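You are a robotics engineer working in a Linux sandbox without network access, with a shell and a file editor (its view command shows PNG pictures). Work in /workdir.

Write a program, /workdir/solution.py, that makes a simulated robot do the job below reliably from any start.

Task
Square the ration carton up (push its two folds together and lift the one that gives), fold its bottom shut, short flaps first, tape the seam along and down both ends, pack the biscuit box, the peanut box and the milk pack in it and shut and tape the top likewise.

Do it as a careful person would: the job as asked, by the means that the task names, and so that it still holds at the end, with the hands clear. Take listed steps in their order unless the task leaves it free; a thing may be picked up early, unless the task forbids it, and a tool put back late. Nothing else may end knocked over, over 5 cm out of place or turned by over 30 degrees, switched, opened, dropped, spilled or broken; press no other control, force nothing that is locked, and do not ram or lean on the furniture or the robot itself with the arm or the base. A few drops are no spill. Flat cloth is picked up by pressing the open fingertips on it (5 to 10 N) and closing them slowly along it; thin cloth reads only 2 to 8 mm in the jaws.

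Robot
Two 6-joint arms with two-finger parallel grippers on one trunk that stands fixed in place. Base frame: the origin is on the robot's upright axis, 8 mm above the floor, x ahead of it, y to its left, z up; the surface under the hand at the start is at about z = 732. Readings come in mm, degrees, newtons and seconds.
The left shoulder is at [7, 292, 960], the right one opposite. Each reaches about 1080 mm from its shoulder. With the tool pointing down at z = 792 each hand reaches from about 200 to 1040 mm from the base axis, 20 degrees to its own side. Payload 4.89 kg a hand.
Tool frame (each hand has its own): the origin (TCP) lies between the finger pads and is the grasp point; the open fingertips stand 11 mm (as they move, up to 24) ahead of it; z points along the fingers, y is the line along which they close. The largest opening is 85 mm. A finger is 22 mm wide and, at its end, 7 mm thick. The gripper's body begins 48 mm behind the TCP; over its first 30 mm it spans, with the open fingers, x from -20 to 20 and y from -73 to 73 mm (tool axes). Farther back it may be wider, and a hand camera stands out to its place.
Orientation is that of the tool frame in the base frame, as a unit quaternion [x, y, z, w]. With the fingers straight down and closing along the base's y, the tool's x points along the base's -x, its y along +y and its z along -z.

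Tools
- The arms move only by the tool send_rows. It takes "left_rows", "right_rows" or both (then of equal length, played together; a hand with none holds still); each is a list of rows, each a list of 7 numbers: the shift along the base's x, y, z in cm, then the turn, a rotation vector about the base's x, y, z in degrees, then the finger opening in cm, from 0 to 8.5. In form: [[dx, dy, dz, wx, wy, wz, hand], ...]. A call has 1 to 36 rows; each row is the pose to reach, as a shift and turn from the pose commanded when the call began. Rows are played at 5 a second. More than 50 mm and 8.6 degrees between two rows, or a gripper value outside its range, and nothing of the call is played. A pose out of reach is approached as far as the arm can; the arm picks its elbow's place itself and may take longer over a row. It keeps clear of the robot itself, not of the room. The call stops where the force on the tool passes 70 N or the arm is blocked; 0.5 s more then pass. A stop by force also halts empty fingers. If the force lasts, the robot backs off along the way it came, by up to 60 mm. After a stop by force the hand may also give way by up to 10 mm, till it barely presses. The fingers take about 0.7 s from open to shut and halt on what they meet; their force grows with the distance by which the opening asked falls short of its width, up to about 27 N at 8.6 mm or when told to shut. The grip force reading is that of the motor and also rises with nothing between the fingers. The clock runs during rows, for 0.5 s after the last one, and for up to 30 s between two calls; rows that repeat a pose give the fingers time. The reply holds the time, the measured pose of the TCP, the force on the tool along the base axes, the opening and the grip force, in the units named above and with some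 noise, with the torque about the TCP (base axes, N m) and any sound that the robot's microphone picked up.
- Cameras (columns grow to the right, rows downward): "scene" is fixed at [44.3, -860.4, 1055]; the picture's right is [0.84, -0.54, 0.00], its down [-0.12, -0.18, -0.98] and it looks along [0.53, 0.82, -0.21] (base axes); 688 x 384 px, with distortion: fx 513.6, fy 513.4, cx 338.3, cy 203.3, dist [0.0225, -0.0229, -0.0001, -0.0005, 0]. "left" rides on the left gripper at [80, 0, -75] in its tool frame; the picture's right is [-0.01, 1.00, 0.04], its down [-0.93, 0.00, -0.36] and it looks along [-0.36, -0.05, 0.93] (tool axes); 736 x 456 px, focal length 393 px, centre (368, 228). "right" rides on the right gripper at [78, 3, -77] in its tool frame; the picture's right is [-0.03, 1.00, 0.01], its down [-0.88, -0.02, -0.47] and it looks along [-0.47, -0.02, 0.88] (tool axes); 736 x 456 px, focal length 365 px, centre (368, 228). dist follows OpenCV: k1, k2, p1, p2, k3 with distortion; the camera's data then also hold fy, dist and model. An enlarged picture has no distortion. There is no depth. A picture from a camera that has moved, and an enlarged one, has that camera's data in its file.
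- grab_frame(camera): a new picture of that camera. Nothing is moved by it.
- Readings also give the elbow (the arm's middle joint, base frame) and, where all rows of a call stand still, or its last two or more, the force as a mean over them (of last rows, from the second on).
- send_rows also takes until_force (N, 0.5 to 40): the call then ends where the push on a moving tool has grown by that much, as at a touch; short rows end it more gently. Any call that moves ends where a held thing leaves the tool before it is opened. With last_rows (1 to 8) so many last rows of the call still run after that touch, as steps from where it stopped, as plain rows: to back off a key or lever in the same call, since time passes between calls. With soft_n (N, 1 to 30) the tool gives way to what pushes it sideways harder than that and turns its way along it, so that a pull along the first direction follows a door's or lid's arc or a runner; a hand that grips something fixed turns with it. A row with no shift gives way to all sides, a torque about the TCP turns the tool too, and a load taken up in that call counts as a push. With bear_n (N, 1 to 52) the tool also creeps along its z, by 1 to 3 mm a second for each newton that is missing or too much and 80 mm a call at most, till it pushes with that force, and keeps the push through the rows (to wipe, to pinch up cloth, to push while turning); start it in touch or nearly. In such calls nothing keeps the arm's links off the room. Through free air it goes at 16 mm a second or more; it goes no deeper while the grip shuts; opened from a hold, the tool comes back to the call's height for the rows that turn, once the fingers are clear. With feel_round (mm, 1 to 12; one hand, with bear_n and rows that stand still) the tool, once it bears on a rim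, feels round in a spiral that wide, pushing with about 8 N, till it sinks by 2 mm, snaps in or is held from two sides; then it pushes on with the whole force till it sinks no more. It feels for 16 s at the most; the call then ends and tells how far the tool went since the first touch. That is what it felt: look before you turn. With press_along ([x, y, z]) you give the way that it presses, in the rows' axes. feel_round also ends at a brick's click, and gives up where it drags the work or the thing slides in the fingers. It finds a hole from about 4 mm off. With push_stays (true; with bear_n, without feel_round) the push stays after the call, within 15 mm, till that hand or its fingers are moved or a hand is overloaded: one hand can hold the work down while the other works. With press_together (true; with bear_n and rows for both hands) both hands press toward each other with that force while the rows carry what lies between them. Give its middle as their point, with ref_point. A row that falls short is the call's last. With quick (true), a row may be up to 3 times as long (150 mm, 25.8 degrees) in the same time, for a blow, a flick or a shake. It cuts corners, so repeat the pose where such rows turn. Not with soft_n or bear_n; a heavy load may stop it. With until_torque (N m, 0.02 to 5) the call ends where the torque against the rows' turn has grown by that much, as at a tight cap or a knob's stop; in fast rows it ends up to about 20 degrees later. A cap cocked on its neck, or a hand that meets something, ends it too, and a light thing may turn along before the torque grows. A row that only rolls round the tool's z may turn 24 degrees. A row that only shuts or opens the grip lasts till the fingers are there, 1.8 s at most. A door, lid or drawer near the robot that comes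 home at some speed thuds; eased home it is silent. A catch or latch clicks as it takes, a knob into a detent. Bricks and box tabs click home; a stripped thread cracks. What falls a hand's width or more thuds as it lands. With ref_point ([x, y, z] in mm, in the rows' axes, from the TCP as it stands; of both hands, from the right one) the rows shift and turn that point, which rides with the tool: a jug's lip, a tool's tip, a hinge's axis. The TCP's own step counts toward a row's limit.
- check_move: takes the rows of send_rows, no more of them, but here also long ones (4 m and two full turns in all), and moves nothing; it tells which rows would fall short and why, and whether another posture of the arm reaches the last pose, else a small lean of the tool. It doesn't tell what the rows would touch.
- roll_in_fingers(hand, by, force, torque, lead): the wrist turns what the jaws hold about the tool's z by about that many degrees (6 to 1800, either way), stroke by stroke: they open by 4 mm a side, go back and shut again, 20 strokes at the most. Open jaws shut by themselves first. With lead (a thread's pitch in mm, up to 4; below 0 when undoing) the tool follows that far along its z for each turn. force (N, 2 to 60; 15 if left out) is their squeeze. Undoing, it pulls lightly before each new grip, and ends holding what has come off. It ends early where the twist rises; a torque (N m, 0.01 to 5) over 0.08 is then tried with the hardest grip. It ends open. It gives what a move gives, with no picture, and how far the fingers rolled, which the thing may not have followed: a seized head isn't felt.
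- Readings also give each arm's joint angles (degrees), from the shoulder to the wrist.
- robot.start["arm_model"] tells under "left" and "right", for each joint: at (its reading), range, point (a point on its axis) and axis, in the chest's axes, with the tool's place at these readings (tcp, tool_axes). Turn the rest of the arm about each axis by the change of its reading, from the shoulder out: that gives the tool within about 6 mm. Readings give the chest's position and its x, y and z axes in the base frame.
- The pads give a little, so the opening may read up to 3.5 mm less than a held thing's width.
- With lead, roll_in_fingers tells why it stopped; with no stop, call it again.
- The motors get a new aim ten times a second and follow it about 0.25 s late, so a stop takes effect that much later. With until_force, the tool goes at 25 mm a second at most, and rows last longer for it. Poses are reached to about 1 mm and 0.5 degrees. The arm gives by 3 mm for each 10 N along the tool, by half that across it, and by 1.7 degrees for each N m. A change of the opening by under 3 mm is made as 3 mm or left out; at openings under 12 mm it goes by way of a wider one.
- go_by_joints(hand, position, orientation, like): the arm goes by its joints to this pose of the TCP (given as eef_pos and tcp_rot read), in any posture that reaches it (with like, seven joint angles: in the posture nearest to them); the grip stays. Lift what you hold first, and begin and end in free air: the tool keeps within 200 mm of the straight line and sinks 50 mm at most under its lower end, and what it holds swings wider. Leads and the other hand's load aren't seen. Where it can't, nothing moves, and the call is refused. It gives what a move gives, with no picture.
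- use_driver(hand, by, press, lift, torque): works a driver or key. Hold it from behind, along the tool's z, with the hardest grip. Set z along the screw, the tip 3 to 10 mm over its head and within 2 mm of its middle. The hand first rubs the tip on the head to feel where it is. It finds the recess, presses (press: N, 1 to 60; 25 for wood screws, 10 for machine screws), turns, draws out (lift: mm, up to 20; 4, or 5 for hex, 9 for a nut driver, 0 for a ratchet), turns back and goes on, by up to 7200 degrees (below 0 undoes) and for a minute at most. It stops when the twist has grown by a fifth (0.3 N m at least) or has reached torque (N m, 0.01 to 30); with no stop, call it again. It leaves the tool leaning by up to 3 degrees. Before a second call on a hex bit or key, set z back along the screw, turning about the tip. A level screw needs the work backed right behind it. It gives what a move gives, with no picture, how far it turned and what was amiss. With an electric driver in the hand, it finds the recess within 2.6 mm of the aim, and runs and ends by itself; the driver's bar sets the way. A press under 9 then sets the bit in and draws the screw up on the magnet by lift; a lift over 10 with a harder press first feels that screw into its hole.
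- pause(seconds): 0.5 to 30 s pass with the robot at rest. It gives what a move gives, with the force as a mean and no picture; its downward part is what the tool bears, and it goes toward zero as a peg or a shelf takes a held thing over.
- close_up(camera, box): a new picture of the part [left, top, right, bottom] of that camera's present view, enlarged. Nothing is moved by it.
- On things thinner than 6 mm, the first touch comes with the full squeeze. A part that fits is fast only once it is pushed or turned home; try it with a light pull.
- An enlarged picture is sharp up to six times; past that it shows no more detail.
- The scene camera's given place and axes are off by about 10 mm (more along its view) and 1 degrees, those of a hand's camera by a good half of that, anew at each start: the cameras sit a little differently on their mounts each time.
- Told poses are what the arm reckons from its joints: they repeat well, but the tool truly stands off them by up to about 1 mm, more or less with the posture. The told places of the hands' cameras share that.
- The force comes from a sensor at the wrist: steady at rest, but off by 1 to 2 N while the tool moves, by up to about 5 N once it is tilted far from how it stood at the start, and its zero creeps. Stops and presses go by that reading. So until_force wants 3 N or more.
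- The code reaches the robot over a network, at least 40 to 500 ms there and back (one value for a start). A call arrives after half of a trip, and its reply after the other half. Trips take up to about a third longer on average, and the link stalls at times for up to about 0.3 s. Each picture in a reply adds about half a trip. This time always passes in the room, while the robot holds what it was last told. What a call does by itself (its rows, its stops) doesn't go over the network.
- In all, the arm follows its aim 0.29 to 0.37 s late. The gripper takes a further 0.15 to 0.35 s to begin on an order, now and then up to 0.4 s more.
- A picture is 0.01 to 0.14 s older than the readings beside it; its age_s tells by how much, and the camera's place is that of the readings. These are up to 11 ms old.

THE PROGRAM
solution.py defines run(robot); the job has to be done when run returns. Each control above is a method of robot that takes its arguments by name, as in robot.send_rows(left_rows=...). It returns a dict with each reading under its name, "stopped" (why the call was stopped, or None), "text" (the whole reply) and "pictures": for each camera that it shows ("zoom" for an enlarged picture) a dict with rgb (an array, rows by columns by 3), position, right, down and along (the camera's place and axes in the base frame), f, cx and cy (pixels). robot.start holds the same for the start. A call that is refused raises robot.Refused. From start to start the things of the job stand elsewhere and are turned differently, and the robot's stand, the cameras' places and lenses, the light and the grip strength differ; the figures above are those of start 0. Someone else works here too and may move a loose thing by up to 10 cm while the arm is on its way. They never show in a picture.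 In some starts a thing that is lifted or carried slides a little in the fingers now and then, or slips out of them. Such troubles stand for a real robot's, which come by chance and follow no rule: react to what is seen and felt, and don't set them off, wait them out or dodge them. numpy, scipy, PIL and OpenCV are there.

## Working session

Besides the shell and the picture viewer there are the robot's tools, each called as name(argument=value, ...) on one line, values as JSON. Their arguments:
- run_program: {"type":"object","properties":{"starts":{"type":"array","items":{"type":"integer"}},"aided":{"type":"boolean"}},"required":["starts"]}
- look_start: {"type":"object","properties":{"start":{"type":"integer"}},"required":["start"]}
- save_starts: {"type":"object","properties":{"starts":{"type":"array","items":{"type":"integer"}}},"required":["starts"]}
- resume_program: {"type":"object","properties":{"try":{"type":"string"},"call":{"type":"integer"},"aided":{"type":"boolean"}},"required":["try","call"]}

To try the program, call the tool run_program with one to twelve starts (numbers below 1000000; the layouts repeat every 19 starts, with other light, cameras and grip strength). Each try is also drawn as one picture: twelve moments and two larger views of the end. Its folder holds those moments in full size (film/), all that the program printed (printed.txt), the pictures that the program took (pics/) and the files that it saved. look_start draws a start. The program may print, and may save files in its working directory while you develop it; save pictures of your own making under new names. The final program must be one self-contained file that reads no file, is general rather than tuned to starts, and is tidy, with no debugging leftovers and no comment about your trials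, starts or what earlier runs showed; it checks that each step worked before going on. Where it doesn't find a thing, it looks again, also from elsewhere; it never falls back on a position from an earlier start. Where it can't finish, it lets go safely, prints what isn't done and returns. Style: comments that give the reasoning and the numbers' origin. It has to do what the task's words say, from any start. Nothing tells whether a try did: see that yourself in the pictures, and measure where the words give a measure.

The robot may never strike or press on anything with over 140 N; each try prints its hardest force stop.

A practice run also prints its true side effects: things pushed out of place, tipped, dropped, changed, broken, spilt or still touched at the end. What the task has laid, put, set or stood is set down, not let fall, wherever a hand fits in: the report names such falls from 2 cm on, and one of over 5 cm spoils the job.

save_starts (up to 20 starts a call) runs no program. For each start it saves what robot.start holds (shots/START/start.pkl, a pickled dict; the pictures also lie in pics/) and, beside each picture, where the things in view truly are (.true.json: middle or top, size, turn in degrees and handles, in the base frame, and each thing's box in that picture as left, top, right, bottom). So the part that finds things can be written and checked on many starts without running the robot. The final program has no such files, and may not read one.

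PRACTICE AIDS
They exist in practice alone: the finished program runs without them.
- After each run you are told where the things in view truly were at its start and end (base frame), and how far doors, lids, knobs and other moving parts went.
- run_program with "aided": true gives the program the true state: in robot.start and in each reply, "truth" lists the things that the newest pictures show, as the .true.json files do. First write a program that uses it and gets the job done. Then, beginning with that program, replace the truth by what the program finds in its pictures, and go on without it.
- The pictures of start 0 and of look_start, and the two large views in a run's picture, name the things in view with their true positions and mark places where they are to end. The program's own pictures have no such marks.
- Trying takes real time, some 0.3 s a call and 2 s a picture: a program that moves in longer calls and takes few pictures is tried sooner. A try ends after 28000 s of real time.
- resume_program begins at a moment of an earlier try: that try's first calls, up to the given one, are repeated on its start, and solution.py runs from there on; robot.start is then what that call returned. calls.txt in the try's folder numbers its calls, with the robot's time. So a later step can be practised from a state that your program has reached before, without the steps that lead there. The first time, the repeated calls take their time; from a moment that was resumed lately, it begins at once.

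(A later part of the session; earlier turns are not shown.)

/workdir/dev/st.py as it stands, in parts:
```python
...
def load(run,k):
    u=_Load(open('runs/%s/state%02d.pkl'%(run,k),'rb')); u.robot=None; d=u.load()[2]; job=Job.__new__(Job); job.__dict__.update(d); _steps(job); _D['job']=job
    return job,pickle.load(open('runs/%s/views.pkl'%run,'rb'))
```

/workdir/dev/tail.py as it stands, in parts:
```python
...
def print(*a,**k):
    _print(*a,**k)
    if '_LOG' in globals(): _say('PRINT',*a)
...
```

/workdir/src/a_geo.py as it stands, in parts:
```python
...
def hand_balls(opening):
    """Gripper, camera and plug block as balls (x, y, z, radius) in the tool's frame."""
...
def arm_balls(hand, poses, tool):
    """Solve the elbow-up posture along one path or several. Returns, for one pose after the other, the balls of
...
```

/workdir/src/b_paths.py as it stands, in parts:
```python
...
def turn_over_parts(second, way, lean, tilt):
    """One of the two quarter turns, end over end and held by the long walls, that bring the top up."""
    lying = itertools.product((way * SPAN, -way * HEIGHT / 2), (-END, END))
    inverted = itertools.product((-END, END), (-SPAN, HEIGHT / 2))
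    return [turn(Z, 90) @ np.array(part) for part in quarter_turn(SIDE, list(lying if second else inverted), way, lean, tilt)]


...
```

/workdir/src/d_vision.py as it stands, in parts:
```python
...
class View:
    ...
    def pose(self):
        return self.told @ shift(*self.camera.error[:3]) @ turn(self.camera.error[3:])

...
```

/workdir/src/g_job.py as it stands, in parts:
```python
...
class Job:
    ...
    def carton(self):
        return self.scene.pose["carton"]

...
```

```bash
cd /workdir && grep -E "run_tape|lean/|tape heard|held gun|way tape|tape bare" runs/045_start28/log.txt | grep -v " T/" | cut -c1-130 | awk 'NR<=50'
```

```text
177 # way tape start (80, 0, 28, 86) 35
185 # held gun [[ 0.3  0.6 -3. ]] 0.48
188 t310 run_tape/lay_strip/tape L(0.7 -0.7 14.5) R(0.1 -1.3 -4.4) w 88.0 22.0  
189 t315 run_tape/lay_strip/tape L(0.6 -0.5 14.0) R(0.3 -1.6 -4.1) w 88.0 22.0  
190 t317 lean/run_tape/lay_strip L(-2.2 0.4 14.4) R(5.6 -2.1 -4.2) w 88.0 22.8  
191 t320 run_tape/lay_strip/tape L(-3.6 0.7 14.6) R(4.2 -2.3 -5.0) w 88.0 22.8 rip, rip 
192 t324 run_tape/lay_strip/tape L(2.2 -1.8 14.3) R(1.4 -1.5 2.7) w 88.0 22.0 rip 
193 t326 press/run_tape/lay_strip L(2.1 -2.2 14.3) R(1.3 -1.3 3.7) w 88.0 22.0  
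194 t329 press/run_tape/lay_strip L(2.1 -1.9 14.1) R(1.7 -1.4 5.9) w 88.0 22.0 rip, rip 
195 t332 run_tape/lay_strip/tape L(-2.4 -0.9 -0.8) R(1.5 -1.6 5.8) w 85.2 22.0  
198 t340 press/run_tape/lay_strip L(0.0 -1.0 -0.7) R(1.5 -1.6 4.7) w 85.2 22.0 rip, rip, rip 
199 t342 run_tape/lay_strip/tape L(-0.1 -1.4 -0.5) R(0.5 -0.5 1.6) w 85.2 22.0  
199 # way tape end (-40, 35, 44.0) 15
200 t346 run_tape/lay_strip/tape L(-0.2 -0.3 -1.1) R(0.1 -0.4 -4.1) w 85.2 22.0  
203 t353 run_tape/lay_strip/tape L(-0.1 -1.3 14.5) R(-0.2 -0.2 -4.3) w 85.5 22.0  
204 t355 lean/run_tape/lay_strip L(0.4 -1.5 14.5) R(-3.8 0.6 -4.6) w 85.5 22.8  
205 t359 lean/run_tape/lay_strip L(1.0 -0.2 14.2) R(-3.6 0.6 -3.2) w 85.5 23.1 snap, rip, snap 
206 t361 run_tape/lay_strip/tape L(2.0 -1.3 13.9) R(-7.1 1.7 -0.8) w 85.5 23.1  
207 t364 run_tape/lay_strip/tape L(1.0 -0.3 14.5) R(-0.1 -0.8 -4.8) w 85.5 22.0  
208 t366 run_tape/lay_strip/tape L(1.3 0.2 -0.7) R(0.1 -0.5 -4.8) w 85.2 22.0  
208 # tape heard [True, True, True]
224 # tape bare True
239 # way tape start (80, 0, 28, 86) 35
247 # held gun [[ 0.8  0.3 -5.2]] 0.38
250 t432 run_tape/lay_strip/tape L(-3.1 0.6 19.2) R(0.3 -1.3 -4.9) w 85.5 22.0  
251 t437 run_tape/lay_strip/tape L(-3.2 0.5 19.2) R(-0.2 -1.0 -4.4) w 85.5 22.0  
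252 t439 lean/run_tape/lay_strip L(-3.3 0.7 19.3) R(5.1 -2.4 -4.4) w 85.5 23.1 rip 
253 t442 run_tape/lay_strip/tape L(-4.0 0.6 19.3) R(4.0 -2.0 -5.7) w 85.5 23.1 rip 
254 t445 run_tape/lay_strip/tape L(-2.7 0.3 18.8) R(1.2 -1.5 2.6) w 85.5 22.0 rip 
255 t448 press/run_tape/lay_strip L(-2.4 0.2 18.8) R(0.7 -1.2 5.3) w 85.5 22.0  
256 t451 press/run_tape/lay_strip L(-2.7 0.3 18.6) R(1.5 -1.2 4.0) w 85.5 22.0 rip, rip 
257 t453 run_tape/lay_strip/tape L(-2.1 -0.6 -0.1) R(1.5 -1.2 4.8) w 84.8 22.0  
260 t462 press/run_tape/lay_strip L(-0.6 0.5 -1.0) R(1.1 -1.1 3.8) w 84.8 22.0 rip, rip, rip 
261 t464 run_tape/lay_strip/tape L(-0.4 0.4 -1.1) R(0.5 -0.7 3.0) w 84.8 22.0  
261 # way tape end (-40, 35, 44.0) 11
262 t468 run_tape/lay_strip/tape L(-0.4 0.2 -1.1) R(0.1 -0.3 -4.3) w 84.8 22.0  
265 t475 run_tape/lay_strip/tape L(1.4 -0.8 16.2) R(0.1 -0.6 -4.7) w 85.5 22.0  
266 t477 lean/run_tape/lay_strip L(1.6 -0.9 16.0) R(-3.2 1.3 -4.5) w 85.5 22.8  
267 t481 lean/run_tape/lay_strip L(1.4 -0.8 16.0) R(-4.0 0.5 -3.1) w 85.5 23.1 snap 
268 t483 run_tape/lay_strip/tape L(2.6 -1.1 15.5) R(-6.7 2.0 -2.0) w 85.5 23.1  
269 t486 run_tape/lay_strip/tape L(1.4 -0.8 16.2) R(-0.1 -0.5 -4.9) w 85.5 22.0  
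270 t488 run_tape/lay_strip/tape L(0.0 0.4 -0.9) R(0.0 -0.6 -4.8) w 84.8 22.0  
270 # tape heard [True, True, False]
292 # tape bare True
307 # way tape start (80, 0, 28, 86) 35
315 # held gun [[-0.1 -0.1 -4.8]] 0.44
318 t561 run_tape/lay_strip/tape L(-4.0 0.4 17.3) R(0.5 -1.1 -4.0) w 85.5 22.0  
319 t565 run_tape/lay_strip/tape L(-4.0 0.5 17.2) R(0.6 -1.0 -3.5) w 85.5 22.0  
320 t568 lean/run_tape/lay_strip L(-4.2 0.4 17.3) R(5.9 -1.8 -4.6) w 85.5 22.8  
321 t571 run_tape/lay_strip/tape L(-4.3 0.5 17.3) R(4.3 -2.5 -4.9) w 85.5 23.1 rip, rip 
```

```bash
cd /workdir; for d in runs/03[78]* runs/045*; do if [ -f $d/log.txt ]; then awk -v d=$(basename $d) '/held gun/{h=$0; sub(/.*held gun/,"",h)} /way tape end/{w=$0; sub(/.*end/,"",w); n=0; on=1} on&&/lean\/|run_tape/&&!/ T\//{n++; if(n>=3&&n<=5){s=$0; match(s,/R\([^)]*\)/); f=substr(s,RSTART,RLENGTH); sub(/.* w [0-9.]+ [0-9.]+ /,"",s); o=o" | "(n==4?f:"") s}} /tape heard/{print d,w,o; o=""; on=0}' $d/log.txt; fi; done | grep -v " 38)" | cut -c1-150 | head -50; cat dev/tabs.py | head -30
```

```text
037_start1  (-40, 35, 44.0) 35  | rip  | R(-7.5 -1.4 -2.4)rip  | snap 
037_start1  (-40, 35, 44.0) 33  | rip  | R(-7.9 -1.0 -2.1)rip  | snap 
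037_start1  (-40, 35, 44.0) 35  | rip  | R(-6.5 -1.5 -2.3)rip  | snap 
037_start1  (-40, 35, 44.0) 35  | rip  | R(-6.4 -1.3 -2.2)rip  | snap 
037_start1  (-40, 35, 44.0) 35  | rip  | R(-6.3 -1.4 -2.7)rip  | snap 
037_start1  (-40, 35, 44.0) 35  | rip  | R(-6.1 -0.9 -3.0)rip  | snap 
037_start12  (-40, 35, 44.0) 35  | rip  | R(-3.3 -3.5 -3.6)rip, snap, rip, snap  |  
037_start12  (-40, 35, 44.0) 35  | rip  | R(-2.7 -3.2 -4.3)rip, snap, rip, snap  |  
037_start12  (-40, 35, 44.0) 35  | rip  | R(-1.9 -2.9 -4.8)rip, snap  |  
037_start12  (-40, 35, 44.0) 35  |   | R(-1.0 -2.6 -5.2)rip, rip  | snap 
037_start2  (-40, 35, 41) 35  | rip  | R(-5.9 2.7 -4.0)rip  | snap 
037_start2  (-40, 35, 44.0) 35  | rip  | R(-4.1 2.4 -3.6)rip  | snap 
037_start2  (-40, 35, 44.0) 35  | rip  | R(-4.8 2.8 -3.6)rip  | snap 
037_start4  (-40, 35, 44.0) 26  | rip  | R(-5.6 6.4 -0.7)rip  | snap 
037_start4  (-40, 35, 44.0) 22  | rip  | R(-5.3 6.3 -0.5)rip  | snap 
037_start4  (-40, 35, 44.0) 14  | rip  | R(-5.1 6.4 -2.0)rip  | snap 
037_start4  (-40, 35, 44.0) 32  | rip  | R(-4.1 5.9 -3.0)rip  | snap, rip, snap 
037_start4  (-40, 35, 44.0) 31  | rip  | R(-3.6 5.0 -1.9)rip  | snap, rip, snap 
037_start4  (-40, 35, 44.0) 32  | rip  | R(-5.2 5.9 -1.6)rip, snap, rip  | snap 
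037_start4  (-40, 35, 44.0) 31  | rip  | R(-3.8 5.9 -2.5)rip  | snap 
037_start8  (-40, 35, 44.0) 30  | rip  | R(-6.6 -2.2 -5.2)rip, snap, rip, snap, rip, snap  |  
038_start12  (-40, 35, 44.0) 35  | rip  | R(-1.8 -2.1 -5.0)rip  | snap 
038_start12  (-40, 35, 44.0) 35  | rip  | R(-2.0 -3.4 -5.1)rip  | snap 
038_start17  (-40, 35, 44.0) 15  | rip  | R(-6.7 -2.8 -3.5)rip  | snap 
038_start17  (-40, 35, 44.0) 21  | rip  | R(-5.7 -3.4 -3.7)rip  | snap 
038_start8  (-40, 35, 44.0) 4  | rip  | R(-7.5 -1.8 -6.8)rip  | snap 
038_start8  (-40, 35, 44.0) 5  |   | R(2.3 4.7 -4.7)rip  | snap, rip, rip  |   | R(2.7 3.3 -5.3)rip  | snap, rip, rip  | rip  | R(1.4 -4.7 2.5)rip, sn
045_start19  (-40, 35, 44.0) 10  | rip  | R(-9.5 -0.2 -2.4)rip  | snap 
045_start19  (-40, 35, 44.0) 16  | rip  | R(-8.8 -1.8 -2.2)rip  | snap 
045_start22  (-40, 35, 44.0) 13  | rip  | R(-7.1 -3.1 -4.4)rip  | snap 
045_start22  (-40, 35, 44.0) 20  | rip  | R(-6.0 -3.6 -5.5)rip  | snap 
045_start27  (-40, 35, 44.0) -6  | rip  | R(-2.8 -1.6 -3.4)rip  | snap 
045_start27  (-40, 35, 44.0) 4  | rip  | R(-3.1 -2.2 -3.8)rip  | snap 
045_start28  (-40, 35, 44.0) 15  |   | R(-3.6 0.6 -3.2)snap, rip, snap  |  
045_start28  (-40, 35, 44.0) 11  |   | R(-4.0 0.5 -3.1)snap  |  
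045_start28  (-40, 35, 44.0) 11  |   | R(-3.4 0.4 -3.3)snap, rip, snap  |  
045_start28  (-40, 35, 44.0) 16  |   | R(-3.2 0.9 -3.9)  | snap 
045_start28  (-40, 35, 44.0) 15  |   | R(-3.5 0.3 -3.8)  | snap 
045_start28  (-40, 35, 44.0) 15  | rip  | R(-3.5 0.3 -3.8)  | snap 
045_start28  (-40, 35, 44.0) 14  |   | R(-3.5 0.0 -4.5)  | snap 
045_start28  (-40, 35, 44.0) 15  |   | R(-4.2 -0.1 -3.9)  | snap 
045_start31  (-40, 35, 44.0) 10  | rip  | R(-2.4 -0.9 0.0)rip, rip  | snap 
045_start31  (-40, 35, 44.0) 8  | rip  | R(-2.6 -1.7 0.1)rip  | snap 
"""tabs.py RUN...: tab lengths from the checking views, and the wall forces."""
exec(open('/workdir/dev/off.py').read())
def contrast(views,carton,points,normal):
    across = TAPE_WIDTH / 2 + np.array([-10, -6, 6, 10])
    grid = apply(carton, np.array(points)[:, None] + np.append(across, -across)[:, None] * Y); c=np.full(len(points),-1.0)
    for view in views:
        rays, pixels = view.pose()[:3, 3] - grid.mean(1), view.project(grid)
        clear = (rays @ carton[:3, :3] @ normal > 0.2 * norm(rays, axis=1)) & (sample(view.free, pixels).min(1) > 0.99)
        steps = np.diff(np.log(sample(view.rgb, pixels) + 4).reshape(-1, 2, 2, 2, 3).mean(3), axis=2)[:, :, 0]
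        c[clear] = np.maximum(c, np.sqrt(np.maximum(steps.prod(1).sum(1), 0)))[clear]
    return c
ims=[]
for run in sys.argv[1:]:
    cams,V=load_views('runs/'+run,lambda r:'looks_bare' in r['tag']); L=open('runs/'+run+'/log.txt').read().split('\n')
    n17=[int(l.split()[0]) for l in L if 'STAGE' in l and 'tape the top' in l] or [1e9]
    F=lambda l:np.array(re.search(r'R\((.*?)\)',l)[1].split(),float); M=[l for l in L if ' R(' in l]
    fs=['%.1f>%.1f w%s'%(norm((F(M[i])-F(M[i-1]))[:2]),norm((F(M[i+1])-F(M[i-1]))[:2]),re.search(r' w \S+ (\S+)',M[i+1])[1]) for i,l in enumerate(M[:-1]) if ' lean/' in l]
    for k in range(0,len(V),2):
        views=V[k:k+2]; carton=views[0].r['known']['carton']; top=top_of(RIM_INVERTED if views[0].r['n']<n17[0] else RIM_UPRIGHT)
        out=[]; row=[]
        for v,e in zip(views,(-1,1)):
            d=np.arange(8,100); c=contrast(views,carton,[(e*END,0,top-z) for z in d],e*X); ref=np.median(c[:20])
            out.append('%s mm (%.2f)'%(d[np.argmax(np.append(c[:-1]<0.45*ref,True)&(d>20))] if ref>0 else '?',ref))
            zz,yy=np.meshgrid(np.arange(0,100),np.arange(-45,45)); P=apply(carton,np.dstack([0*zz+e*END,yy,top-zz]))
            row.append(sample(v.rgb,v.project(P))[:,::e])
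        xx,yy=np.meshgrid(np.arange(-108,108),np.arange(-45,45)); row.insert(1,sample(views[0].rgb,views[0].project(apply(carton,np.dstack([xx,yy,0*xx+top])))))
        im=(255*(np.hstack(row)/255)**0.6).astype(np.uint8); im[::4,[50,-50]]=255; im=np.ascontiguousarray(np.pad(im,((2,2),(4,4),(0,0)))); cv2.putText(im,run,(110,14),0,0.4,(0,0,255),1); ims.append(im)
        print(run,out,fs[k:k+2])
ims+=[0*ims[0]]*(-len(ims)%2)
Image.fromarray(np.vstack([np.hstack(ims[i:i+2]) for i in range(0,len(ims),2)])).save('dev/m.png')
```

```bash
cd /workdir && cat src/f_scene.py | sed -n 1,200p
```

```text
# ------------------------------------------------------------------------------------ the scene

OTHER = {"left": "right", "right": "left"}


def nearer_hand(point):
    """The gun lies far out on the right; for all else the left arm has the freer side."""
    return "left" if point[1] > -200 else "right"


class Scene:
    """Where the things are, kept up to date by looking."""

    def __init__(self, hands):
        self.hands = hands
        self.table = 738.0          # the stated height, good to 10 mm until it has been seen and felt
        self.pose, self.sizes, self.blocks = {}, {}, {}
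        self.shapes = {name: faces[0] for name, faces in FACES.items()}
        self.fallen = set()         # what has slipped from a hand and may now lie anywhere, on any face
        self.calibration = None     # the views of the flat, and its pose in them

    def obstacles(self, *without):
        return [block for name, blocks in self.blocks.items() if name not in without for block in blocks]

    def travel(self, goals, *without, **options):
        self.hands.travel(goals, self.obstacles(*without), self.table, **options)

    def look(self, **wishes):
        """A view by each hand named, as (target, wish for the viewpoint). An idle hand makes way. If the arms
        cannot get there they try roomier poses, and at worst look from where they are."""
        for enough in (30, 90):
            poses = {hand: self.hands.aim[hand] if len(self.hands.load[hand]) else PARKED[hand] for hand in HANDS}
            for hand, (target, wish) in wishes.items():
                poses[hand] = self.hands.viewpoint(hand, target, wish, poses[OTHER[hand]], self.obstacles(), self.table, enough)
            with contextlib.suppress(OutOfReach):
                self.travel({hand: poses[hand] for hand in HANDS if not len(self.hands.load[hand])}, opening=SHUT)
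                break
        return [self.hands.view(hand) for hand in wishes]

    def look_with_both(self, target, azimuth, tilt, distance, roll):
        """The wish is for the left hand; the right one mirrors it."""
        return self.look(left=(target, (azimuth, tilt, distance, roll)), right=(target, (-azimuth, tilt, distance, -roll)))

    def look_round(self, hand, target, *wishes):
        """Views by one hand, each (azimuth from the arm's foot, tilt, distance)."""
        foot = np.degrees(np.arctan2(*(ARM_BASE[hand] - target)[1::-1]))
        return [self.look(**{hand: (target, (foot + azimuth, tilt, distance, foot + azimuth))})[0]
                for azimuth, tilt, distance in wishes]

    def keep(self, name, pose, sizes=()):
        self.pose[name], self.sizes[name] = pose, sizes
        makers = {"gun": gun_blocks, "leaflet": leaflet_blocks}
        self.blocks[name] = makers[name](pose) if name in makers else [Block(pose.copy(), sizes)]

    def keep_carton(self, shape, pose, sizes=None):
        corners = np.concatenate([corners for _, corners in shape.solids(*(shape.sizes if sizes is None else sizes))])
        low, high = corners.min(0), corners.max(0)
        self.shapes["carton"], self.pose["carton"], self.sizes["carton"] = shape, pose, sizes
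        self.blocks["carton"] = [Block(pose @ shift(*(low + high)[:2] / 2), (*(high - low)[:2], high[2]))]

    def survey(self):
        """Find everything. Until the leaflet is known, the hands stay above its height."""
        self.blocks["unknown"] = [Block(place(850, -150, self.table, 0), (1200, 1800, 255))]
        self.hands.grip(HANDS, SHUT)
        views = []
        for ahead, apart in ((520, 200), (830, 200), (380, 80), (680, 380)):
            views += self.look(**{hand: ((ahead, side * apart - 180, self.table), (180, 20, 560, 180))
                                  for hand, side in zip(HANDS, (1, -1))})
            flat, score = spot(views, FLAT.patches, self.table, (650, -150), 480, range(0, 360, 6))
            if len(views) > 2 and score > 0.4:
                break
        else:
            raise Trouble("the flat carton was not found")

        # Seen from several sides and with the wrists rolled, the flat shows how the cameras really sit.
        middle = (flat @ FLAT_MIDDLE)[:3, 3]
        for wish in ((140, 28, 540, 230), (110, 38, 560, 120), (80, 22, 470, 20), (150, 20, 310, 150)):
            views += self.look_with_both(middle, *wish)
        flat, _, _ = settle(views, FLAT, flat, rise=15, reaches=(30, 16, 8, 4), cameras=list(self.hands.cameras.values()))
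        self.table, self.calibration = flat[2, 3], (views[:], flat.copy())
        self.keep_carton(FLAT, flat)

        self.find_leaflet(views, middle)
        self.blocks["unknown"] = [Block(place(850, -150, self.table, 0), (1200, 1800, 110))]
        for name in FACES:
            self.search(name, views, middle, 560)
        del self.blocks["unknown"]

    def find_leaflet(self, views, middle):
        """It stands somewhere behind the work. The views that this takes are added to those given."""
        for side in (0, -250, 250):
            views += self.look_with_both(middle + (300, side, 60), 160, 35, 600, 170)
            leaflet, score = spot(views, LEAFLET.patches, self.table, middle, 520, range(-90, 91, 3), self.blocks["carton"])
            if score > 0.3:
                return self.keep("leaflet", leaflet)
        raise Trouble("the leaflet, which the arms have to keep clear of, was not found")

    def set_table(self, height):
        """Take over the height that was felt, which also tells how far forward the cameras sit."""
        if self.calibration:
            (views, flat), self.calibration = self.calibration, None
            settle(views, FLAT, shift(z=height - flat[2, 3]) @ flat, cameras=list(self.hands.cameras.values()))
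        for pose in list(self.pose.values()) + [block.pose for block in self.obstacles()]:
            pose[2, 3] += height - self.table
        self.table = height

    def bench(self):
        under = [block.corners() for name in ("carton", *FACES) for block in self.blocks[name][:1]]
        return Bench(self.table, np.vstack(under + [apply(self.pose["leaflet"], outline(0, LEAFLET_WIDTH))]))

    def faces(self, name):
        return FACES[name] if name in self.fallen else [self.shapes[name]]

    def search(self, name, views, middle, reach):
        """Spot a small thing in the views so far, within reach of a point, and confirm it from close by;
        failing that, look over more of the table."""
        wrong = []
        for azimuth in (90, -90, 135, 45, -45, -135):
            taken = self.obstacles("unknown", "leaflet", name) + wrong[-2:]
            pose, score = max((spot(views, shape.patches, self.table, middle, reach, range(0, shape.period, 10), taken)
                               for shape in self.faces(name)), key=lambda result: result[1])
            if score > FAINT and self.locate(name, pose):
                return
            wrong.append(Block(pose, (90, 90, 60)))
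            target = middle + 0.68 * reach * (X * cosd(azimuth) + Y * sind(azimuth))
            views += self.look_round(nearer_hand(target), target, (0, 35, 480))
        raise Trouble(f"the {name} was not found")

    def locate(self, name, near):
        """Measure a small thing from close by. Tells whether it is there, within 130 mm of that pose."""
        target, taken = near[:3, 3] + 30 * Z, self.obstacles("unknown", "leaflet", name)
        hand, distance = nearer_hand(target), 400 if name == "gun" else 300
        views, best, enough = [], (None, None, 0), 0.42 if name == "gun" else 0.55
        for sides in (((50, 38), (-50, 38), (0, 10)), ((0, 45), (110, 30), (-110, 30))):
            views += self.look_round(hand, target, *[(*side, distance) for side in sides])
            # The newest views alone tell more if it was moved meanwhile.
            for some, shape in itertools.product({len(views), 3}, self.faces(name)):
                best = max(best, (*find(views[-some:], shape, self.table, target, 130, taken), shape), key=lambda result: result[2])
            if best[2] > 0.7:
                break
        if best[2] > enough:
            self.keep(name, *best[:2])
            self.shapes[name] = best[3]
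            self.fallen.discard(name)
        return best[2] > enough

    def locate_carton(self, *others):
        """Measure the carton, which the last step has left about as it is known to be, or in one of the other shapes."""
        expected, views = self.pose["carton"], []
        for wish in ((120, 40, 480, 120), (165, 35, 540, 165), (70, 35, 540, 70)):
            views += self.look_with_both(self.blocks["carton"][0].corners().mean(0), *wish)
            found = [(self.shapes["carton"], *settle(views, self.shapes["carton"], expected))]
            if found[0][3] < 0.6:
                yaws = yaw_of(expected) + np.arange(-60, 61, 6)
                found += [(shape, *find(views[-4:], shape, self.table, expected[:3, 3], 150, yaws=yaws))
                          for shape in (self.shapes["carton"], *others)]
            shape, pose, sizes, support = max(found, key=lambda result: result[3])
            if support > (0.6 if len(views) < 6 else 0.4):
                return self.keep_carton(shape, pose, sizes)
        raise Trouble("the carton does not look as it should")

    def find_again(self, name):
        if name == "carton":
            self.locate_carton()
        elif name in self.fallen or not self.locate(name, self.pose[name]):
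            last = self.pose[name][:3, 3]
            self.search(name, self.look_round(nearer_hand(last), last, (30, 25, 520), (-30, 25, 520)), last, 340)

    def still_there(self, name, hands):
        """How well the cameras of those hands, from where they are, see a thing in its known place."""
        views, shape, known = [self.hands.view(hand) for hand in hands], self.shapes[name], self.pose[name]
        pose, _, support = settle(views, shape, known, self.sizes[name], reaches=(8, 4))
        if name in GOODS:           # a box that has moved lengthwise still fits with its long edges
            elsewhere, _, better = find(views, shape, self.table, known[:3, 3], 110, self.obstacles("leaflet", name))
            pose = elsewhere if better > support + 0.05 else pose
        return support if norm((pose - known)[:3, 3]) < 9 else 0.0

    def glance(self, name):
        """See that a small thing is where it was, and find it again if not."""
        target = self.pose[name][:3, 3] + 30 * Z
        hand = nearer_hand(target)
        self.look_round(hand, target, (0, 25, 320))
        if self.still_there(name, [hand]) < 0.5:
            self.find_again(name)

    def lies_in_carton(self, name):
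        middle = self.pose["carton"][:3, 3]
        views = self.look_round(nearer_hand(middle), middle + 30 * Z, (60, 10, 440), (-60, 10, 440))
        return any(spot(views, shape.patches, self.table + 2 * BOARD, middle, 70, range(0, 180, 10))[1] > 3 * FAINT for shape in FACES[name])

    def looks_bare(self, rim):
        """Whether the far end, the seam or the near end is seen to lack tape."""
        carton, top, yaw = self.pose["carton"], top_of(rim), yaw_of(self.pose["carton"])
        views = [self.look(left=(apply(carton, [(end * END, 0, top - 20)])[0], (yaw + 90 - 90 * end, 45, 270, yaw - 60)))[0]
                 for end in (-1, 1)]
        down = top - np.linspace(12, 56, 8)
        return any(bare_share(views, carton, points, normal) > 0.25 for points, normal in (
            ([(-END, 0, z) for z in down], -X), ([(x, 0, top) for x in np.linspace(-95, 95, 20)], Z), ([(END, 0, z) for z in down], X)))
```

```bash
cd /workdir && python3 dev/tabs.py $(cd runs; ls -d 045_*) 2>&1 | cut -c1-150; grep -h "way tape end" runs/045*/log.txt runs/038*/log.txt | cut -d' ' -f6-8 | sort | uniq -c
```

```text
045_start19 ['64 mm (0.50)', '31 mm (0.41)'] ['6.0>5.2 w22.0', '6.8>6.3 w22.4']
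045_start19 ['77 mm (0.37)', '? mm (0.00)'] ['1.0>2.2 w22.4', '7.9>6.0 w22.4']
045_start20 ['? mm (-1.00)', '63 mm (0.54)'] ['5.0>4.5 w22.0', '5.7>7.5 w22.4']
045_start20 ['? mm (-1.00)', '83 mm (0.73)'] ['1.9>1.5 w22.4', '5.5>4.8 w22.0']
045_start22 ['64 mm (0.26)', '57 mm (0.45)'] ['7.0>6.0 w22.9', '5.1>5.2 w23.1']
045_start22 ['58 mm (0.34)', '57 mm (0.33)'] ['0.1>0.5 w23.1', '5.4>5.0 w22.9']
045_start23 ['65 mm (0.22)', '59 mm (0.52)'] ['6.3>4.9 w22.0', '7.0>8.5 w22.4']
045_start23 ['78 mm (0.32)', '88 mm (0.47)'] ['1.5>2.0 w22.0', '5.5>4.9 w22.0']
045_start25 ['? mm (-1.00)', '60 mm (0.54)'] ['6.7>5.6 w22.1', '6.9>7.2 w22.4']
045_start25 ['? mm (-1.00)', '99 mm (0.68)'] ['0.3>0.5 w22.4', '6.1>5.6 w22.4']
045_start27 ['? mm (0.00)', '63 mm (0.60)'] ['5.6>5.1 w22.4', '5.5>4.8 w23.2']
045_start27 ['99 mm (0.45)', '86 mm (0.39)'] ['0.7>2.7 w23.2', '6.5>6.1 w22.4']
045_start28 ['62 mm (0.42)', '39 mm (0.76)'] ['5.3>4.0 w22.8', '3.7>3.5 w23.1']
045_start28 ['60 mm (0.49)', '39 mm (0.73)'] ['0.2>3.5 w23.1', '5.5>4.3 w23.1']
045_start28 ['84 mm (0.50)', '21 mm (0.56)'] ['3.8>4.2 w23.1', '1.1>3.6 w23.1']
045_start28 ['86 mm (0.51)', '21 mm (0.64)'] ['5.4>4.0 w23.1', '3.9>3.8 w23.1']
045_start31 ['21 mm (0.16)', '60 mm (0.74)'] ['6.0>4.9 w22.4', '4.7>4.6 w22.4']
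045_start31 ['32 mm (0.13)', '42 mm (0.74)'] ['0.3>1.4 w22.8', '5.9>5.1 w22.8']
045_start32 ['60 mm (0.11)', '60 mm (0.63)'] ['4.9>3.8 w22.1', '8.0>9.0 w22.8']
045_start32 ['99 mm (0.12)', '87 mm (0.49)'] ['1.1>3.9 w22.3', '6.4>5.4 w22.1']
045_start37 ['? mm (-1.00)', '60 mm (0.81)'] ['6.3>5.2 w21.9', '5.5>5.3 w23.6']
045_start37 ['? mm (-1.00)', '99 mm (0.89)'] ['0.6>3.0 w23.1', '6.4>6.0 w21.9']
      4 (-10, 35, 38)
     15 (-40, 35, 38)
     24 (-40, 35, 44.0)
```

View /workdir/dev/m.png

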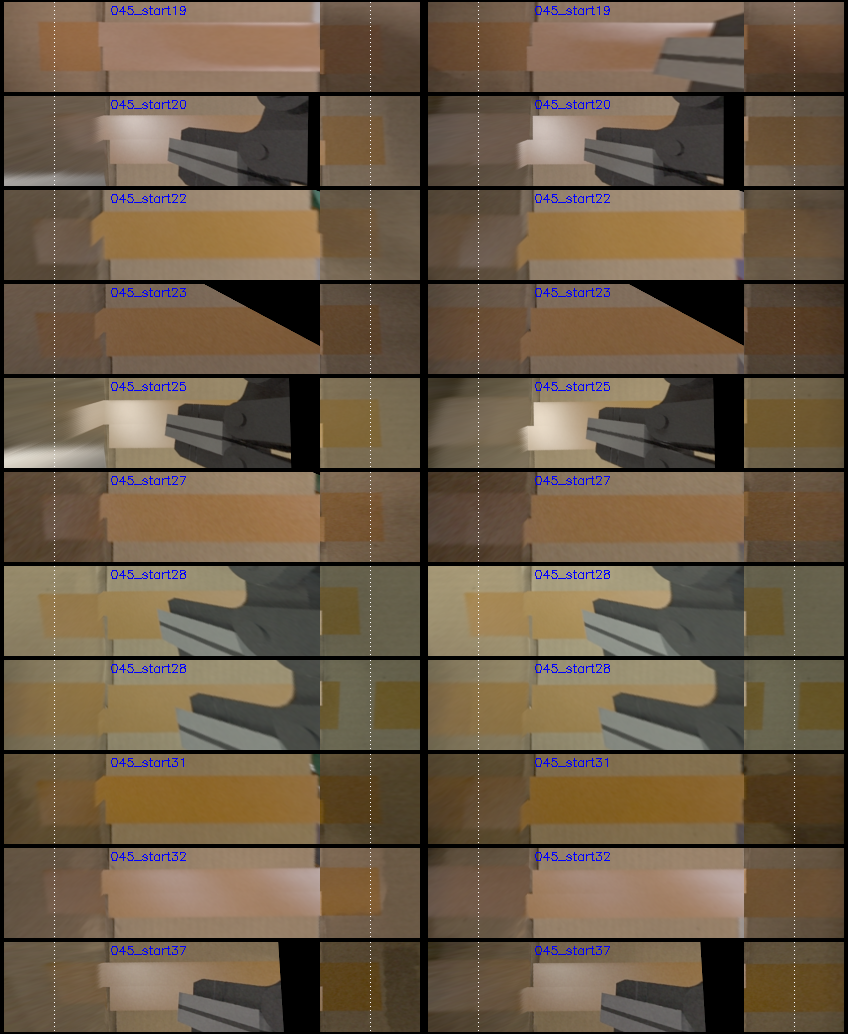

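```bash
cd /workdir; grep "plan B" runs/045*/log.txt runs/038*/log.txt | cut -c6-100; cat dev/tB.py dev/all.sh; sed -n 95,251p src/a_geo.py
```

```text
045_start19/log.txt:128 # plan B 10 (504.0 -120.0 731.0 -150.0) 30
045_start20/log.txt:137 # plan B 18 (720.0 -144.0 742.3 160.0) 45
045_start22/log.txt:128 # plan B 13 (528.0 -264.0 748.3 -150.0) 30
045_start23/log.txt:136 # plan B 26 (624.0 -168.0 741.0 -150.0) 45
045_start25/log.txt:128 # plan B 9 (720.0 -168.0 735.0 160.0) 45
045_start27/log.txt:128 # plan B -3 (504.0 -288.0 740.3 -150.0) 30
045_start28/log.txt:128 # plan B 12 (672.0 -168.0 737.4 170.0) 30
045_start31/log.txt:128 # plan B 0 (528.0 -168.0 733.9 -160.0) 15
045_start32/log.txt:128 # plan B 34 (528.0 -48.0 738.4 170.0) 45
045_start37/log.txt:128 # plan B 34 (648.0 -144.0 733.2 160.0) 45
038_start11/log.txt:128 # plan B 25 (504.0 -96.0 734.6 160.0) 45
038_start12/log.txt:128 # plan B 6 (528.0 -168.0 734.0 -160.0) 15
038_start14/log.txt:151 # plan B 13 (528.0 -96.0 740.6 -160.0) 45
038_start15/log.txt:123 # plan B 19 (648.0 -168.0 739.0 160.0) 45
038_start16/log.txt:151 # plan B 19 (504.0 -96.0 739.2 160.0) 45
038_start17/log.txt:159 # plan B 14 (528.0 -192.0 731.6 -160.0) 30
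038_start2/log.txt:128 # plan B 23 (696.0 -144.0 741.6 170.0) 45
038_start5/log.txt:137 # plan B 8 (720.0 -96.0 743.6 160.0) 45
038_start7/log.txt:128 # plan B 7 (624.0 -192.0 734.9 -150.0) 45
038_start8/log.txt:128 # plan B 1 (504.0 -264.0 740.7 -150.0) 45
__name__='x'
exec(open('/workdir/dev/tplan.py').read())
f=lambda F:'(%d,%d,%d)'%(F[0,3],F[1,3],yaw_of(F))
for s in map(int,sys.argv[1:]):
    t=time.time(); bench,flat,gun,leaf,goods=scene(s); blocks=gun_blocks(gun)+leaflet_blocks(leaf)+list(goods.values())
    wa,A,ways=plan_erecting(bench,flat,1,blocks); t1=time.time()
    w,B,ways,sl=plan_work(bench,A,gun,blocks); t2=time.time()
    st={**closing_steps(),**taping_steps(sl),'slide':Slide(A,CARTON_FOOT,180)}
    R=[(plan_filling(bench,B,list(zip(goods.values(),e)),blocks),e) for e in ((1,-1,0),(-1,1,0))]
    (wc,route),ends=max(R,key=lambda r:r[0][0]-12*bool(r[0][1])); C=route[-1] if route else B
    pickle.dump((A,B,sl,wa,w,C,wc),open('/workdir/dev/B%d.pkl'%s,'wb'))
    print(s,'A %.0f B %.0f'%(wa,w),f(B),sl,{k:round(r) for k,v in st.items() if (r:=v.best(B,blocks)[0])<16},'C',[round(r[0][0]-12) for r in R],f(C) if route else 'stay',[round(plan_packing(g,e,C,[b for b in blocks if b is not g]+opened_carton(C))[0]) for g,e in zip(goods.values(),ends)],'%.0f %.0f %.0f s'%(t1-t,t2-t1,time.time()-t2),flush=True)
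export OMP_NUM_THREADS=1; cd /workdir
(python3 $1 0 2 4 6 8 12 14 16 18 > /tmp/a.txt 2>&1 & python3 $1 1 3 5 7 9 11 13 15 17 > /tmp/b.txt 2>&1; wait); sort -n /tmp/a.txt /tmp/b.txt
    return fine


def past_corner(a, b):
    return np.hypot(np.maximum(a, 0), np.maximum(b, 0)) + np.minimum(np.maximum(a, b), 0)


class Block:
    """A cuboid of that size standing on the origin of its pose; its upright edges may be rounded."""

    def __init__(self, pose, size, rounding=0.0):
        self.pose, self.size, self.rounding = pose, np.asarray(size, float), rounding

    def distance(self, points):
        x, y, z = np.moveaxis(abs((points - self.pose[:3, 3]) @ self.pose[:3, :3] - self.size * Z / 2) - self.size / 2, -1, 0)
        return past_corner(past_corner(x + self.rounding, y + self.rounding) - self.rounding, z)

    def corners(self):
        return apply(self.pose, self.size * list(itertools.product((-.5, .5), (-.5, .5), (0, 1))))


# ----------------------------------------------------------------------------------- the things

# The carton is a standard slotted case; the creases hinge at the board's inner face.
LENGTH, WIDTH, HEIGHT, BOARD, FLAP = 210.0, 140.0, 114.5, 3.5, 71.0
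END, SIDE = LENGTH / 2 + BOARD, WIDTH / 2 + BOARD       # from its middle to the walls' outer faces
CREASE = 55.5                                           # from its middle to a long flap's crease
SHORT_DROP = 4.0                                        # the short flaps hinge that much lower
SPAN = CREASE + FLAP                                    # from its middle to the open flaps' edges
RIM_INVERTED, RIM_UPRIGHT = SPAN + CREASE, HEIGHT / 2 + CREASE      # upper creases over the table
# The flat's frame lies under the middle of its lower long wall, x toward the fold that gives,
# y toward the top flaps. A standing carton's frame lies under its middle, x along the seam.
FLAT_MIDDLE = shift(WIDTH / 2)
FLAT_SIZE = (LENGTH + WIDTH, 2 * SPAN, 11.0)

# The tape gun's frame: on the side plate that it lies on, x toward the nose.
ROLL, ROLL_RADIUS, HUB_RADIUS, ROLL_TOP = (36.0, 9.5), 54.5, 38.0, 54.0
ROLLER, ROLLER_RADIUS, TAPE_WIDTH = (141.0, -50.0, 28.0), 12.5, 48.0
HANDLE, HANDLE_SIZE = shift(-87, -18, 13), (127.0, 21.0, 30.0)
GUN_BALLS = np.array([[36, 9, 28, 58], [95, -22, 28, 34], [135, -44, 28, 29], [-132, -18, 28, 22]], float)
NOSE = shift(ROLLER[0] + ROLLER_RADIUS, ROLLER[1])
ON_ROLL = shift(z=2 * ROLLER[2]) @ turn(X, 180)          # as it may lie after a fall

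# The leaflet is an A3 sheet on a stand; its frame lies under the middle of its lower edge, x to its back.
LEAFLET_WIDTH, LEAFLET_HEIGHT, LEAFLET_LEAN = 420.0, 297.0, 27.0


def gun_blocks(pose):
    return [Block(pose @ shift(*ROLL), (110, 110, 58), 55), Block(pose @ place(108, -26, 0, -35), (104, 56, 54), 20),
            Block(pose @ HANDLE, HANDLE_SIZE)]


def leaflet_blocks(pose):
    return [Block(pose @ turn(Y, LEAFLET_LEAN) @ shift(60), (120, LEAFLET_WIDTH, LEAFLET_HEIGHT))]


def outline(length, width, z=0.0, count=6):
    """Points round a level rectangle."""
    ring = np.array([[1, 1], [-1, 1], [-1, -1], [1, -1], [1, 1]]) * [length / 2, width / 2]
    points = np.concatenate([np.linspace(a, b, count, endpoint=False) for a, b in zip(ring, ring[1:])])
    return np.c_[points, np.full(len(points), z)]


# ------------------------------------------------------------------------------------- the arms

# Link lengths and places are those of robot.start["arm_model"]; the radii wrap the visible shells.
UPPER_ARM, FOREARM, WRIST_SIDE, WRIST_LINK, WRIST_TO_TCP = 425.0, 392.0, 134.0, 100.0, 242.0
ARM_BASE = {"left": np.array([60.0, 420.0, 960.0]), "right": np.array([60.0, -420.0, 960.0])}
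UPPER_BALLS, FORE_BALLS, ARM_BALLS = 8, 19, 27          # where each part ends in an arm's list of balls
LINK_MARGIN = 30.0                                      # what the controller keeps round a link; grippers may come closer
OPEN, SHUT = 85.0, 0.0
PAD = 11.0                                              # half a finger's width


def tip_ahead(opening):
    """How far the fingertips stand ahead of the TCP; the linkage draws them back as it opens."""
    return np.interp(opening, (0, 22, 45, 65, 85), (24.2, 24, 22, 18, 11))


def hand_balls(opening):
    """Gripper, camera and plug block as balls (x, y, z, radius) in the tool's frame."""
    wide = opening / OPEN
    jaw = [(opening / 2 + 2, tip_ahead(opening) - 8, 9), (opening / 2 + 6, -6, 12),
           (20 + 37 * wide, -32, 18), (42 + 13 * wide, -62, 20)]
    body = [(0, 0, -75, 30), (0, 0, -120, 40), (0, 0, -165, 40), (79, 0, -92, 20), (-38, 0, -97, 24)]
    return np.array([(0, s * y, z, r) for y, z, r in jaw for s in (1, -1)] + body, float)


def ball_gap(a, a_radii, b, b_radii, margin):
    square = (a * a).sum(2)[:, :, None] + (b * b).sum(2)[:, None] - 2 * a @ b.transpose(0, 2, 1)
    return (np.sqrt(np.maximum(square, 0)) - (a_radii[:, None] + b_radii + margin)).min((1, 2))


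def arm_balls(hand, poses, tool):
    """Solve the elbow-up posture along one path or several. Returns, for one pose after the other, the balls of
    arm and tool and what is left to the joints' ends and to the robot's own body, a degree counting as 3 mm."""
    def dot(a, b):
        return (a * b).sum(1)

    side, base = (1 if hand == "left" else -1), ARM_BASE[hand]
    length, poses = poses.shape[-3], poses.reshape(-1, 4, 4)
    x, z = poses[:, :3, 0], poses[:, :3, 2]
    wrist = poses[:, :3, 3] - WRIST_TO_TCP * z
    out = wrist - base
    pan = np.arctan2(out[:, 1], out[:, 0]) + side * np.arcsin(np.minimum(1, WRIST_SIDE / norm(out[:, :2], axis=1)))
    ahead = np.stack([np.cos(pan), np.sin(pan), 0 * pan], 1)
    across = np.cross(Z, ahead)
    link = np.cross(z, across)
    link /= norm(link, axis=1, keepdims=True) + 1e-9
    knuckle = wrist - WRIST_LINK * link
    far, high = dot(knuckle - base, ahead), knuckle[:, 2] - base[2]
    stretch = np.hypot(far, high)
    bend = np.arccos(np.clip((stretch ** 2 - UPPER_ARM ** 2 - FOREARM ** 2) / (2 * UPPER_ARM * FOREARM), -1, 1))
    lift = np.arctan2(far, high) - np.arctan2(FOREARM * np.sin(bend), UPPER_ARM + FOREARM * np.cos(bend))
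    elbow = base + UPPER_ARM * (ahead * np.sin(lift)[:, None] + Z * np.cos(lift)[:, None])
    pitch = np.degrees(lift + bend + np.arctan2(link[:, 2], dot(link, ahead)))
    swing = np.degrees(np.arccos(abs(dot(z, across)).clip(0, 1)))
    roll = np.degrees(np.unwrap(np.arctan2(dot(x, np.cross(link, z)), -dot(x, link)).reshape(-1, length))).ravel()

    inner, cuff = -side * 138 * across, knuckle + side * 127 * across
    links = [(base + inner, elbow + inner, 55, 8), (elbow + inner / 2, elbow, 55, 2), (elbow, cuff, 42, 9),
             (cuff, knuckle, 44, 4), (knuckle, wrist, 44, 3), (wrist - 45 * z, wrist, 42, 1)]
    balls = np.concatenate([np.linspace(a, b, n, axis=1) for a, b, _, n in links] + [apply(poses, tool[:, :3])], 1)
    radii = np.concatenate([[r] * n for _, _, r, n in links] + [tool[:, 3]])

    # The body: a mast behind the middle, the bench under both arms, and the arm's own foot.
    mast = norm(balls[..., :2] - (-35, 0), axis=2) - 50
    bench = np.maximum(balls[..., 0] - 175, balls[..., 2] - 800)
    foot = np.maximum(norm(balls[..., :2] - base[:2], axis=2) - 65, balls[..., 2] - 1030)
    foot[:, :FORE_BALLS] = np.inf
    spare = [1.5 * (810 - stretch), stretch - 152, 3 * (swing - 18), 3 * (170 - abs(roll)), 3 * (165 - abs(pitch - 103)),
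             (np.minimum.reduce([mast, bench, foot]) - radii).min(1),
             ball_gap(balls[:, :UPPER_BALLS], radii[:UPPER_BALLS], balls[:, ARM_BALLS:], radii[ARM_BALLS:], LINK_MARGIN)]
    return balls, radii, spare


def gaps(poses, tools, blocks, table, moving=HANDS):
    """Every gap that matters, in mm, at each posture of one path or several: to the joints' ends, the robot itself
    and the things. poses and tools are dicts by hand; a hand that is not moving only counts as being in the other's way."""
    spare, arms = [], []
    for hand in poses:
        balls, radii, own = arm_balls(hand, np.asarray(poses[hand]), tools[hand])
        arms.append((balls, radii))
        if hand in moving:
            low, low_radii = balls[:, FORE_BALLS - 3:], radii[FORE_BALLS - 3:]
            spare += own + [(balls[:, :ARM_BALLS, 2] - radii[:ARM_BALLS]).min(1) - table]
            spare += [(block.distance(low) - low_radii).min(1) for block in blocks]
    if len(arms) == 2:
        (a, ra), (b, rb) = arms
        spare.append(ball_gap(a, ra, b, rb, LINK_MARGIN * (np.minimum.outer(range(len(ra)), range(len(rb))) < ARM_BALLS)))
    return np.array(spare)


def clearance(poses, *others):
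    """The least of the gaps at each posture."""
    return gaps(poses, *others).min(0).reshape(np.shape(next(iter(poses.values())))[:-2])
```

```bash
cd /workdir && cat dev/st.py | head -20; cat > dev/t20.py <<'EOF'
exec(open('/workdir/dev/st.py').read())
job,D=load('045_start25',7)
np.set_printoptions(suppress=True,precision=0,linewidth=170)
sc=job.scene; print(sc.table,{k:np.round(v[:3,3]) for k,v in sc.pose.items()})
for way in ((-1,36,33),(-1,24,45)):
    parts=turn_over_parts(0,*way)
    for P in (parts[0][1],parts[1][0]):
        p=job.carton@P[0]
        b,r,own=arm_balls('left',p[None],hand_balls(70))
        print(way,'tcp',p[:3,3],'own',np.array(own).ravel())
    print(np.c_[b[0],r,b[0][:,2]-r-sc.table][[0,7,9,10,14,18,19,22,25,26]])
EOF
python3 dev/t20.py
```

```text
exec(open('/workdir/dev/off.py').read()); exec(open('/workdir/dev/tail.py').read())
_LOG=open('/dev/null','w')
def load(run,k):
    u=_Load(open('runs/%s/state%02d.pkl'%(run,k),'rb')); u.robot=None; d=u.load()[2]; job=Job.__new__(Job); job.__dict__.update(d); _steps(job); _D['job']=job
    return job,pickle.load(open('runs/%s/views.pkl'%run,'rb'))
734.9789532382542 {'carton': array([ 729., -173.,  735.]), 'leaflet': array([1001., -236.,  735.]), 'gun': array([ 805., -588.,  735.]), 'biscuit box': array([850., 151., 735.]), 'peanut box': array([712.,  21., 735.]), 'milk pack': array([735., 185., 735.])}
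(-1, 36, 33) tcp [762. -64. 863.] own [281. 470. 101. 237. 120. 105. 253.]
(-1, 36, 33) tcp [753. -89. 863.] own [275. 474. 108. 238. 121. 105. 254.]
[[  18.  288.  960.   55.  170.]
 [ 392.  170. 1125.   55.  335.]
 [ 434.  302. 1125.   55.  335.]
 [ 434.  302. 1125.   42.  348.]
 [ 534.  267.  960.   42.  183.]
 [ 634.  231.  796.   42.   19.]
 [ 634.  231.  796.   44.   17.]
 [ 596.  110.  796.   44.   17.]
 [ 612.  105.  894.   44.  115.]
 [ 585.  141.  900.   42.  123.]]
(-1, 24, 45) tcp [766. -64. 863.] own [270. 478.  57. 225. 179. 105. 280.]
(-1, 24, 45) tcp [757. -89. 863.] own [264. 482.  63. 229. 177. 105. 281.]
[[  26.  286.  960.   55.  170.]
 [ 397.  192. 1144.   55.  354.]
 [ 431.  326. 1144.   55.  354.]
 [ 431.  326. 1144.   42.  367.]
 [ 546.  293.  988.   42.  211.]
 [ 660.  260.  833.   42.   56.]
 [ 660.  260.  833.   44.   54.]
 [ 629.  137.  833.   44.   54.]
 [ 668.  127.  924.   44.  145.]
 [ 651.  168.  936.   42.  159.]]
```

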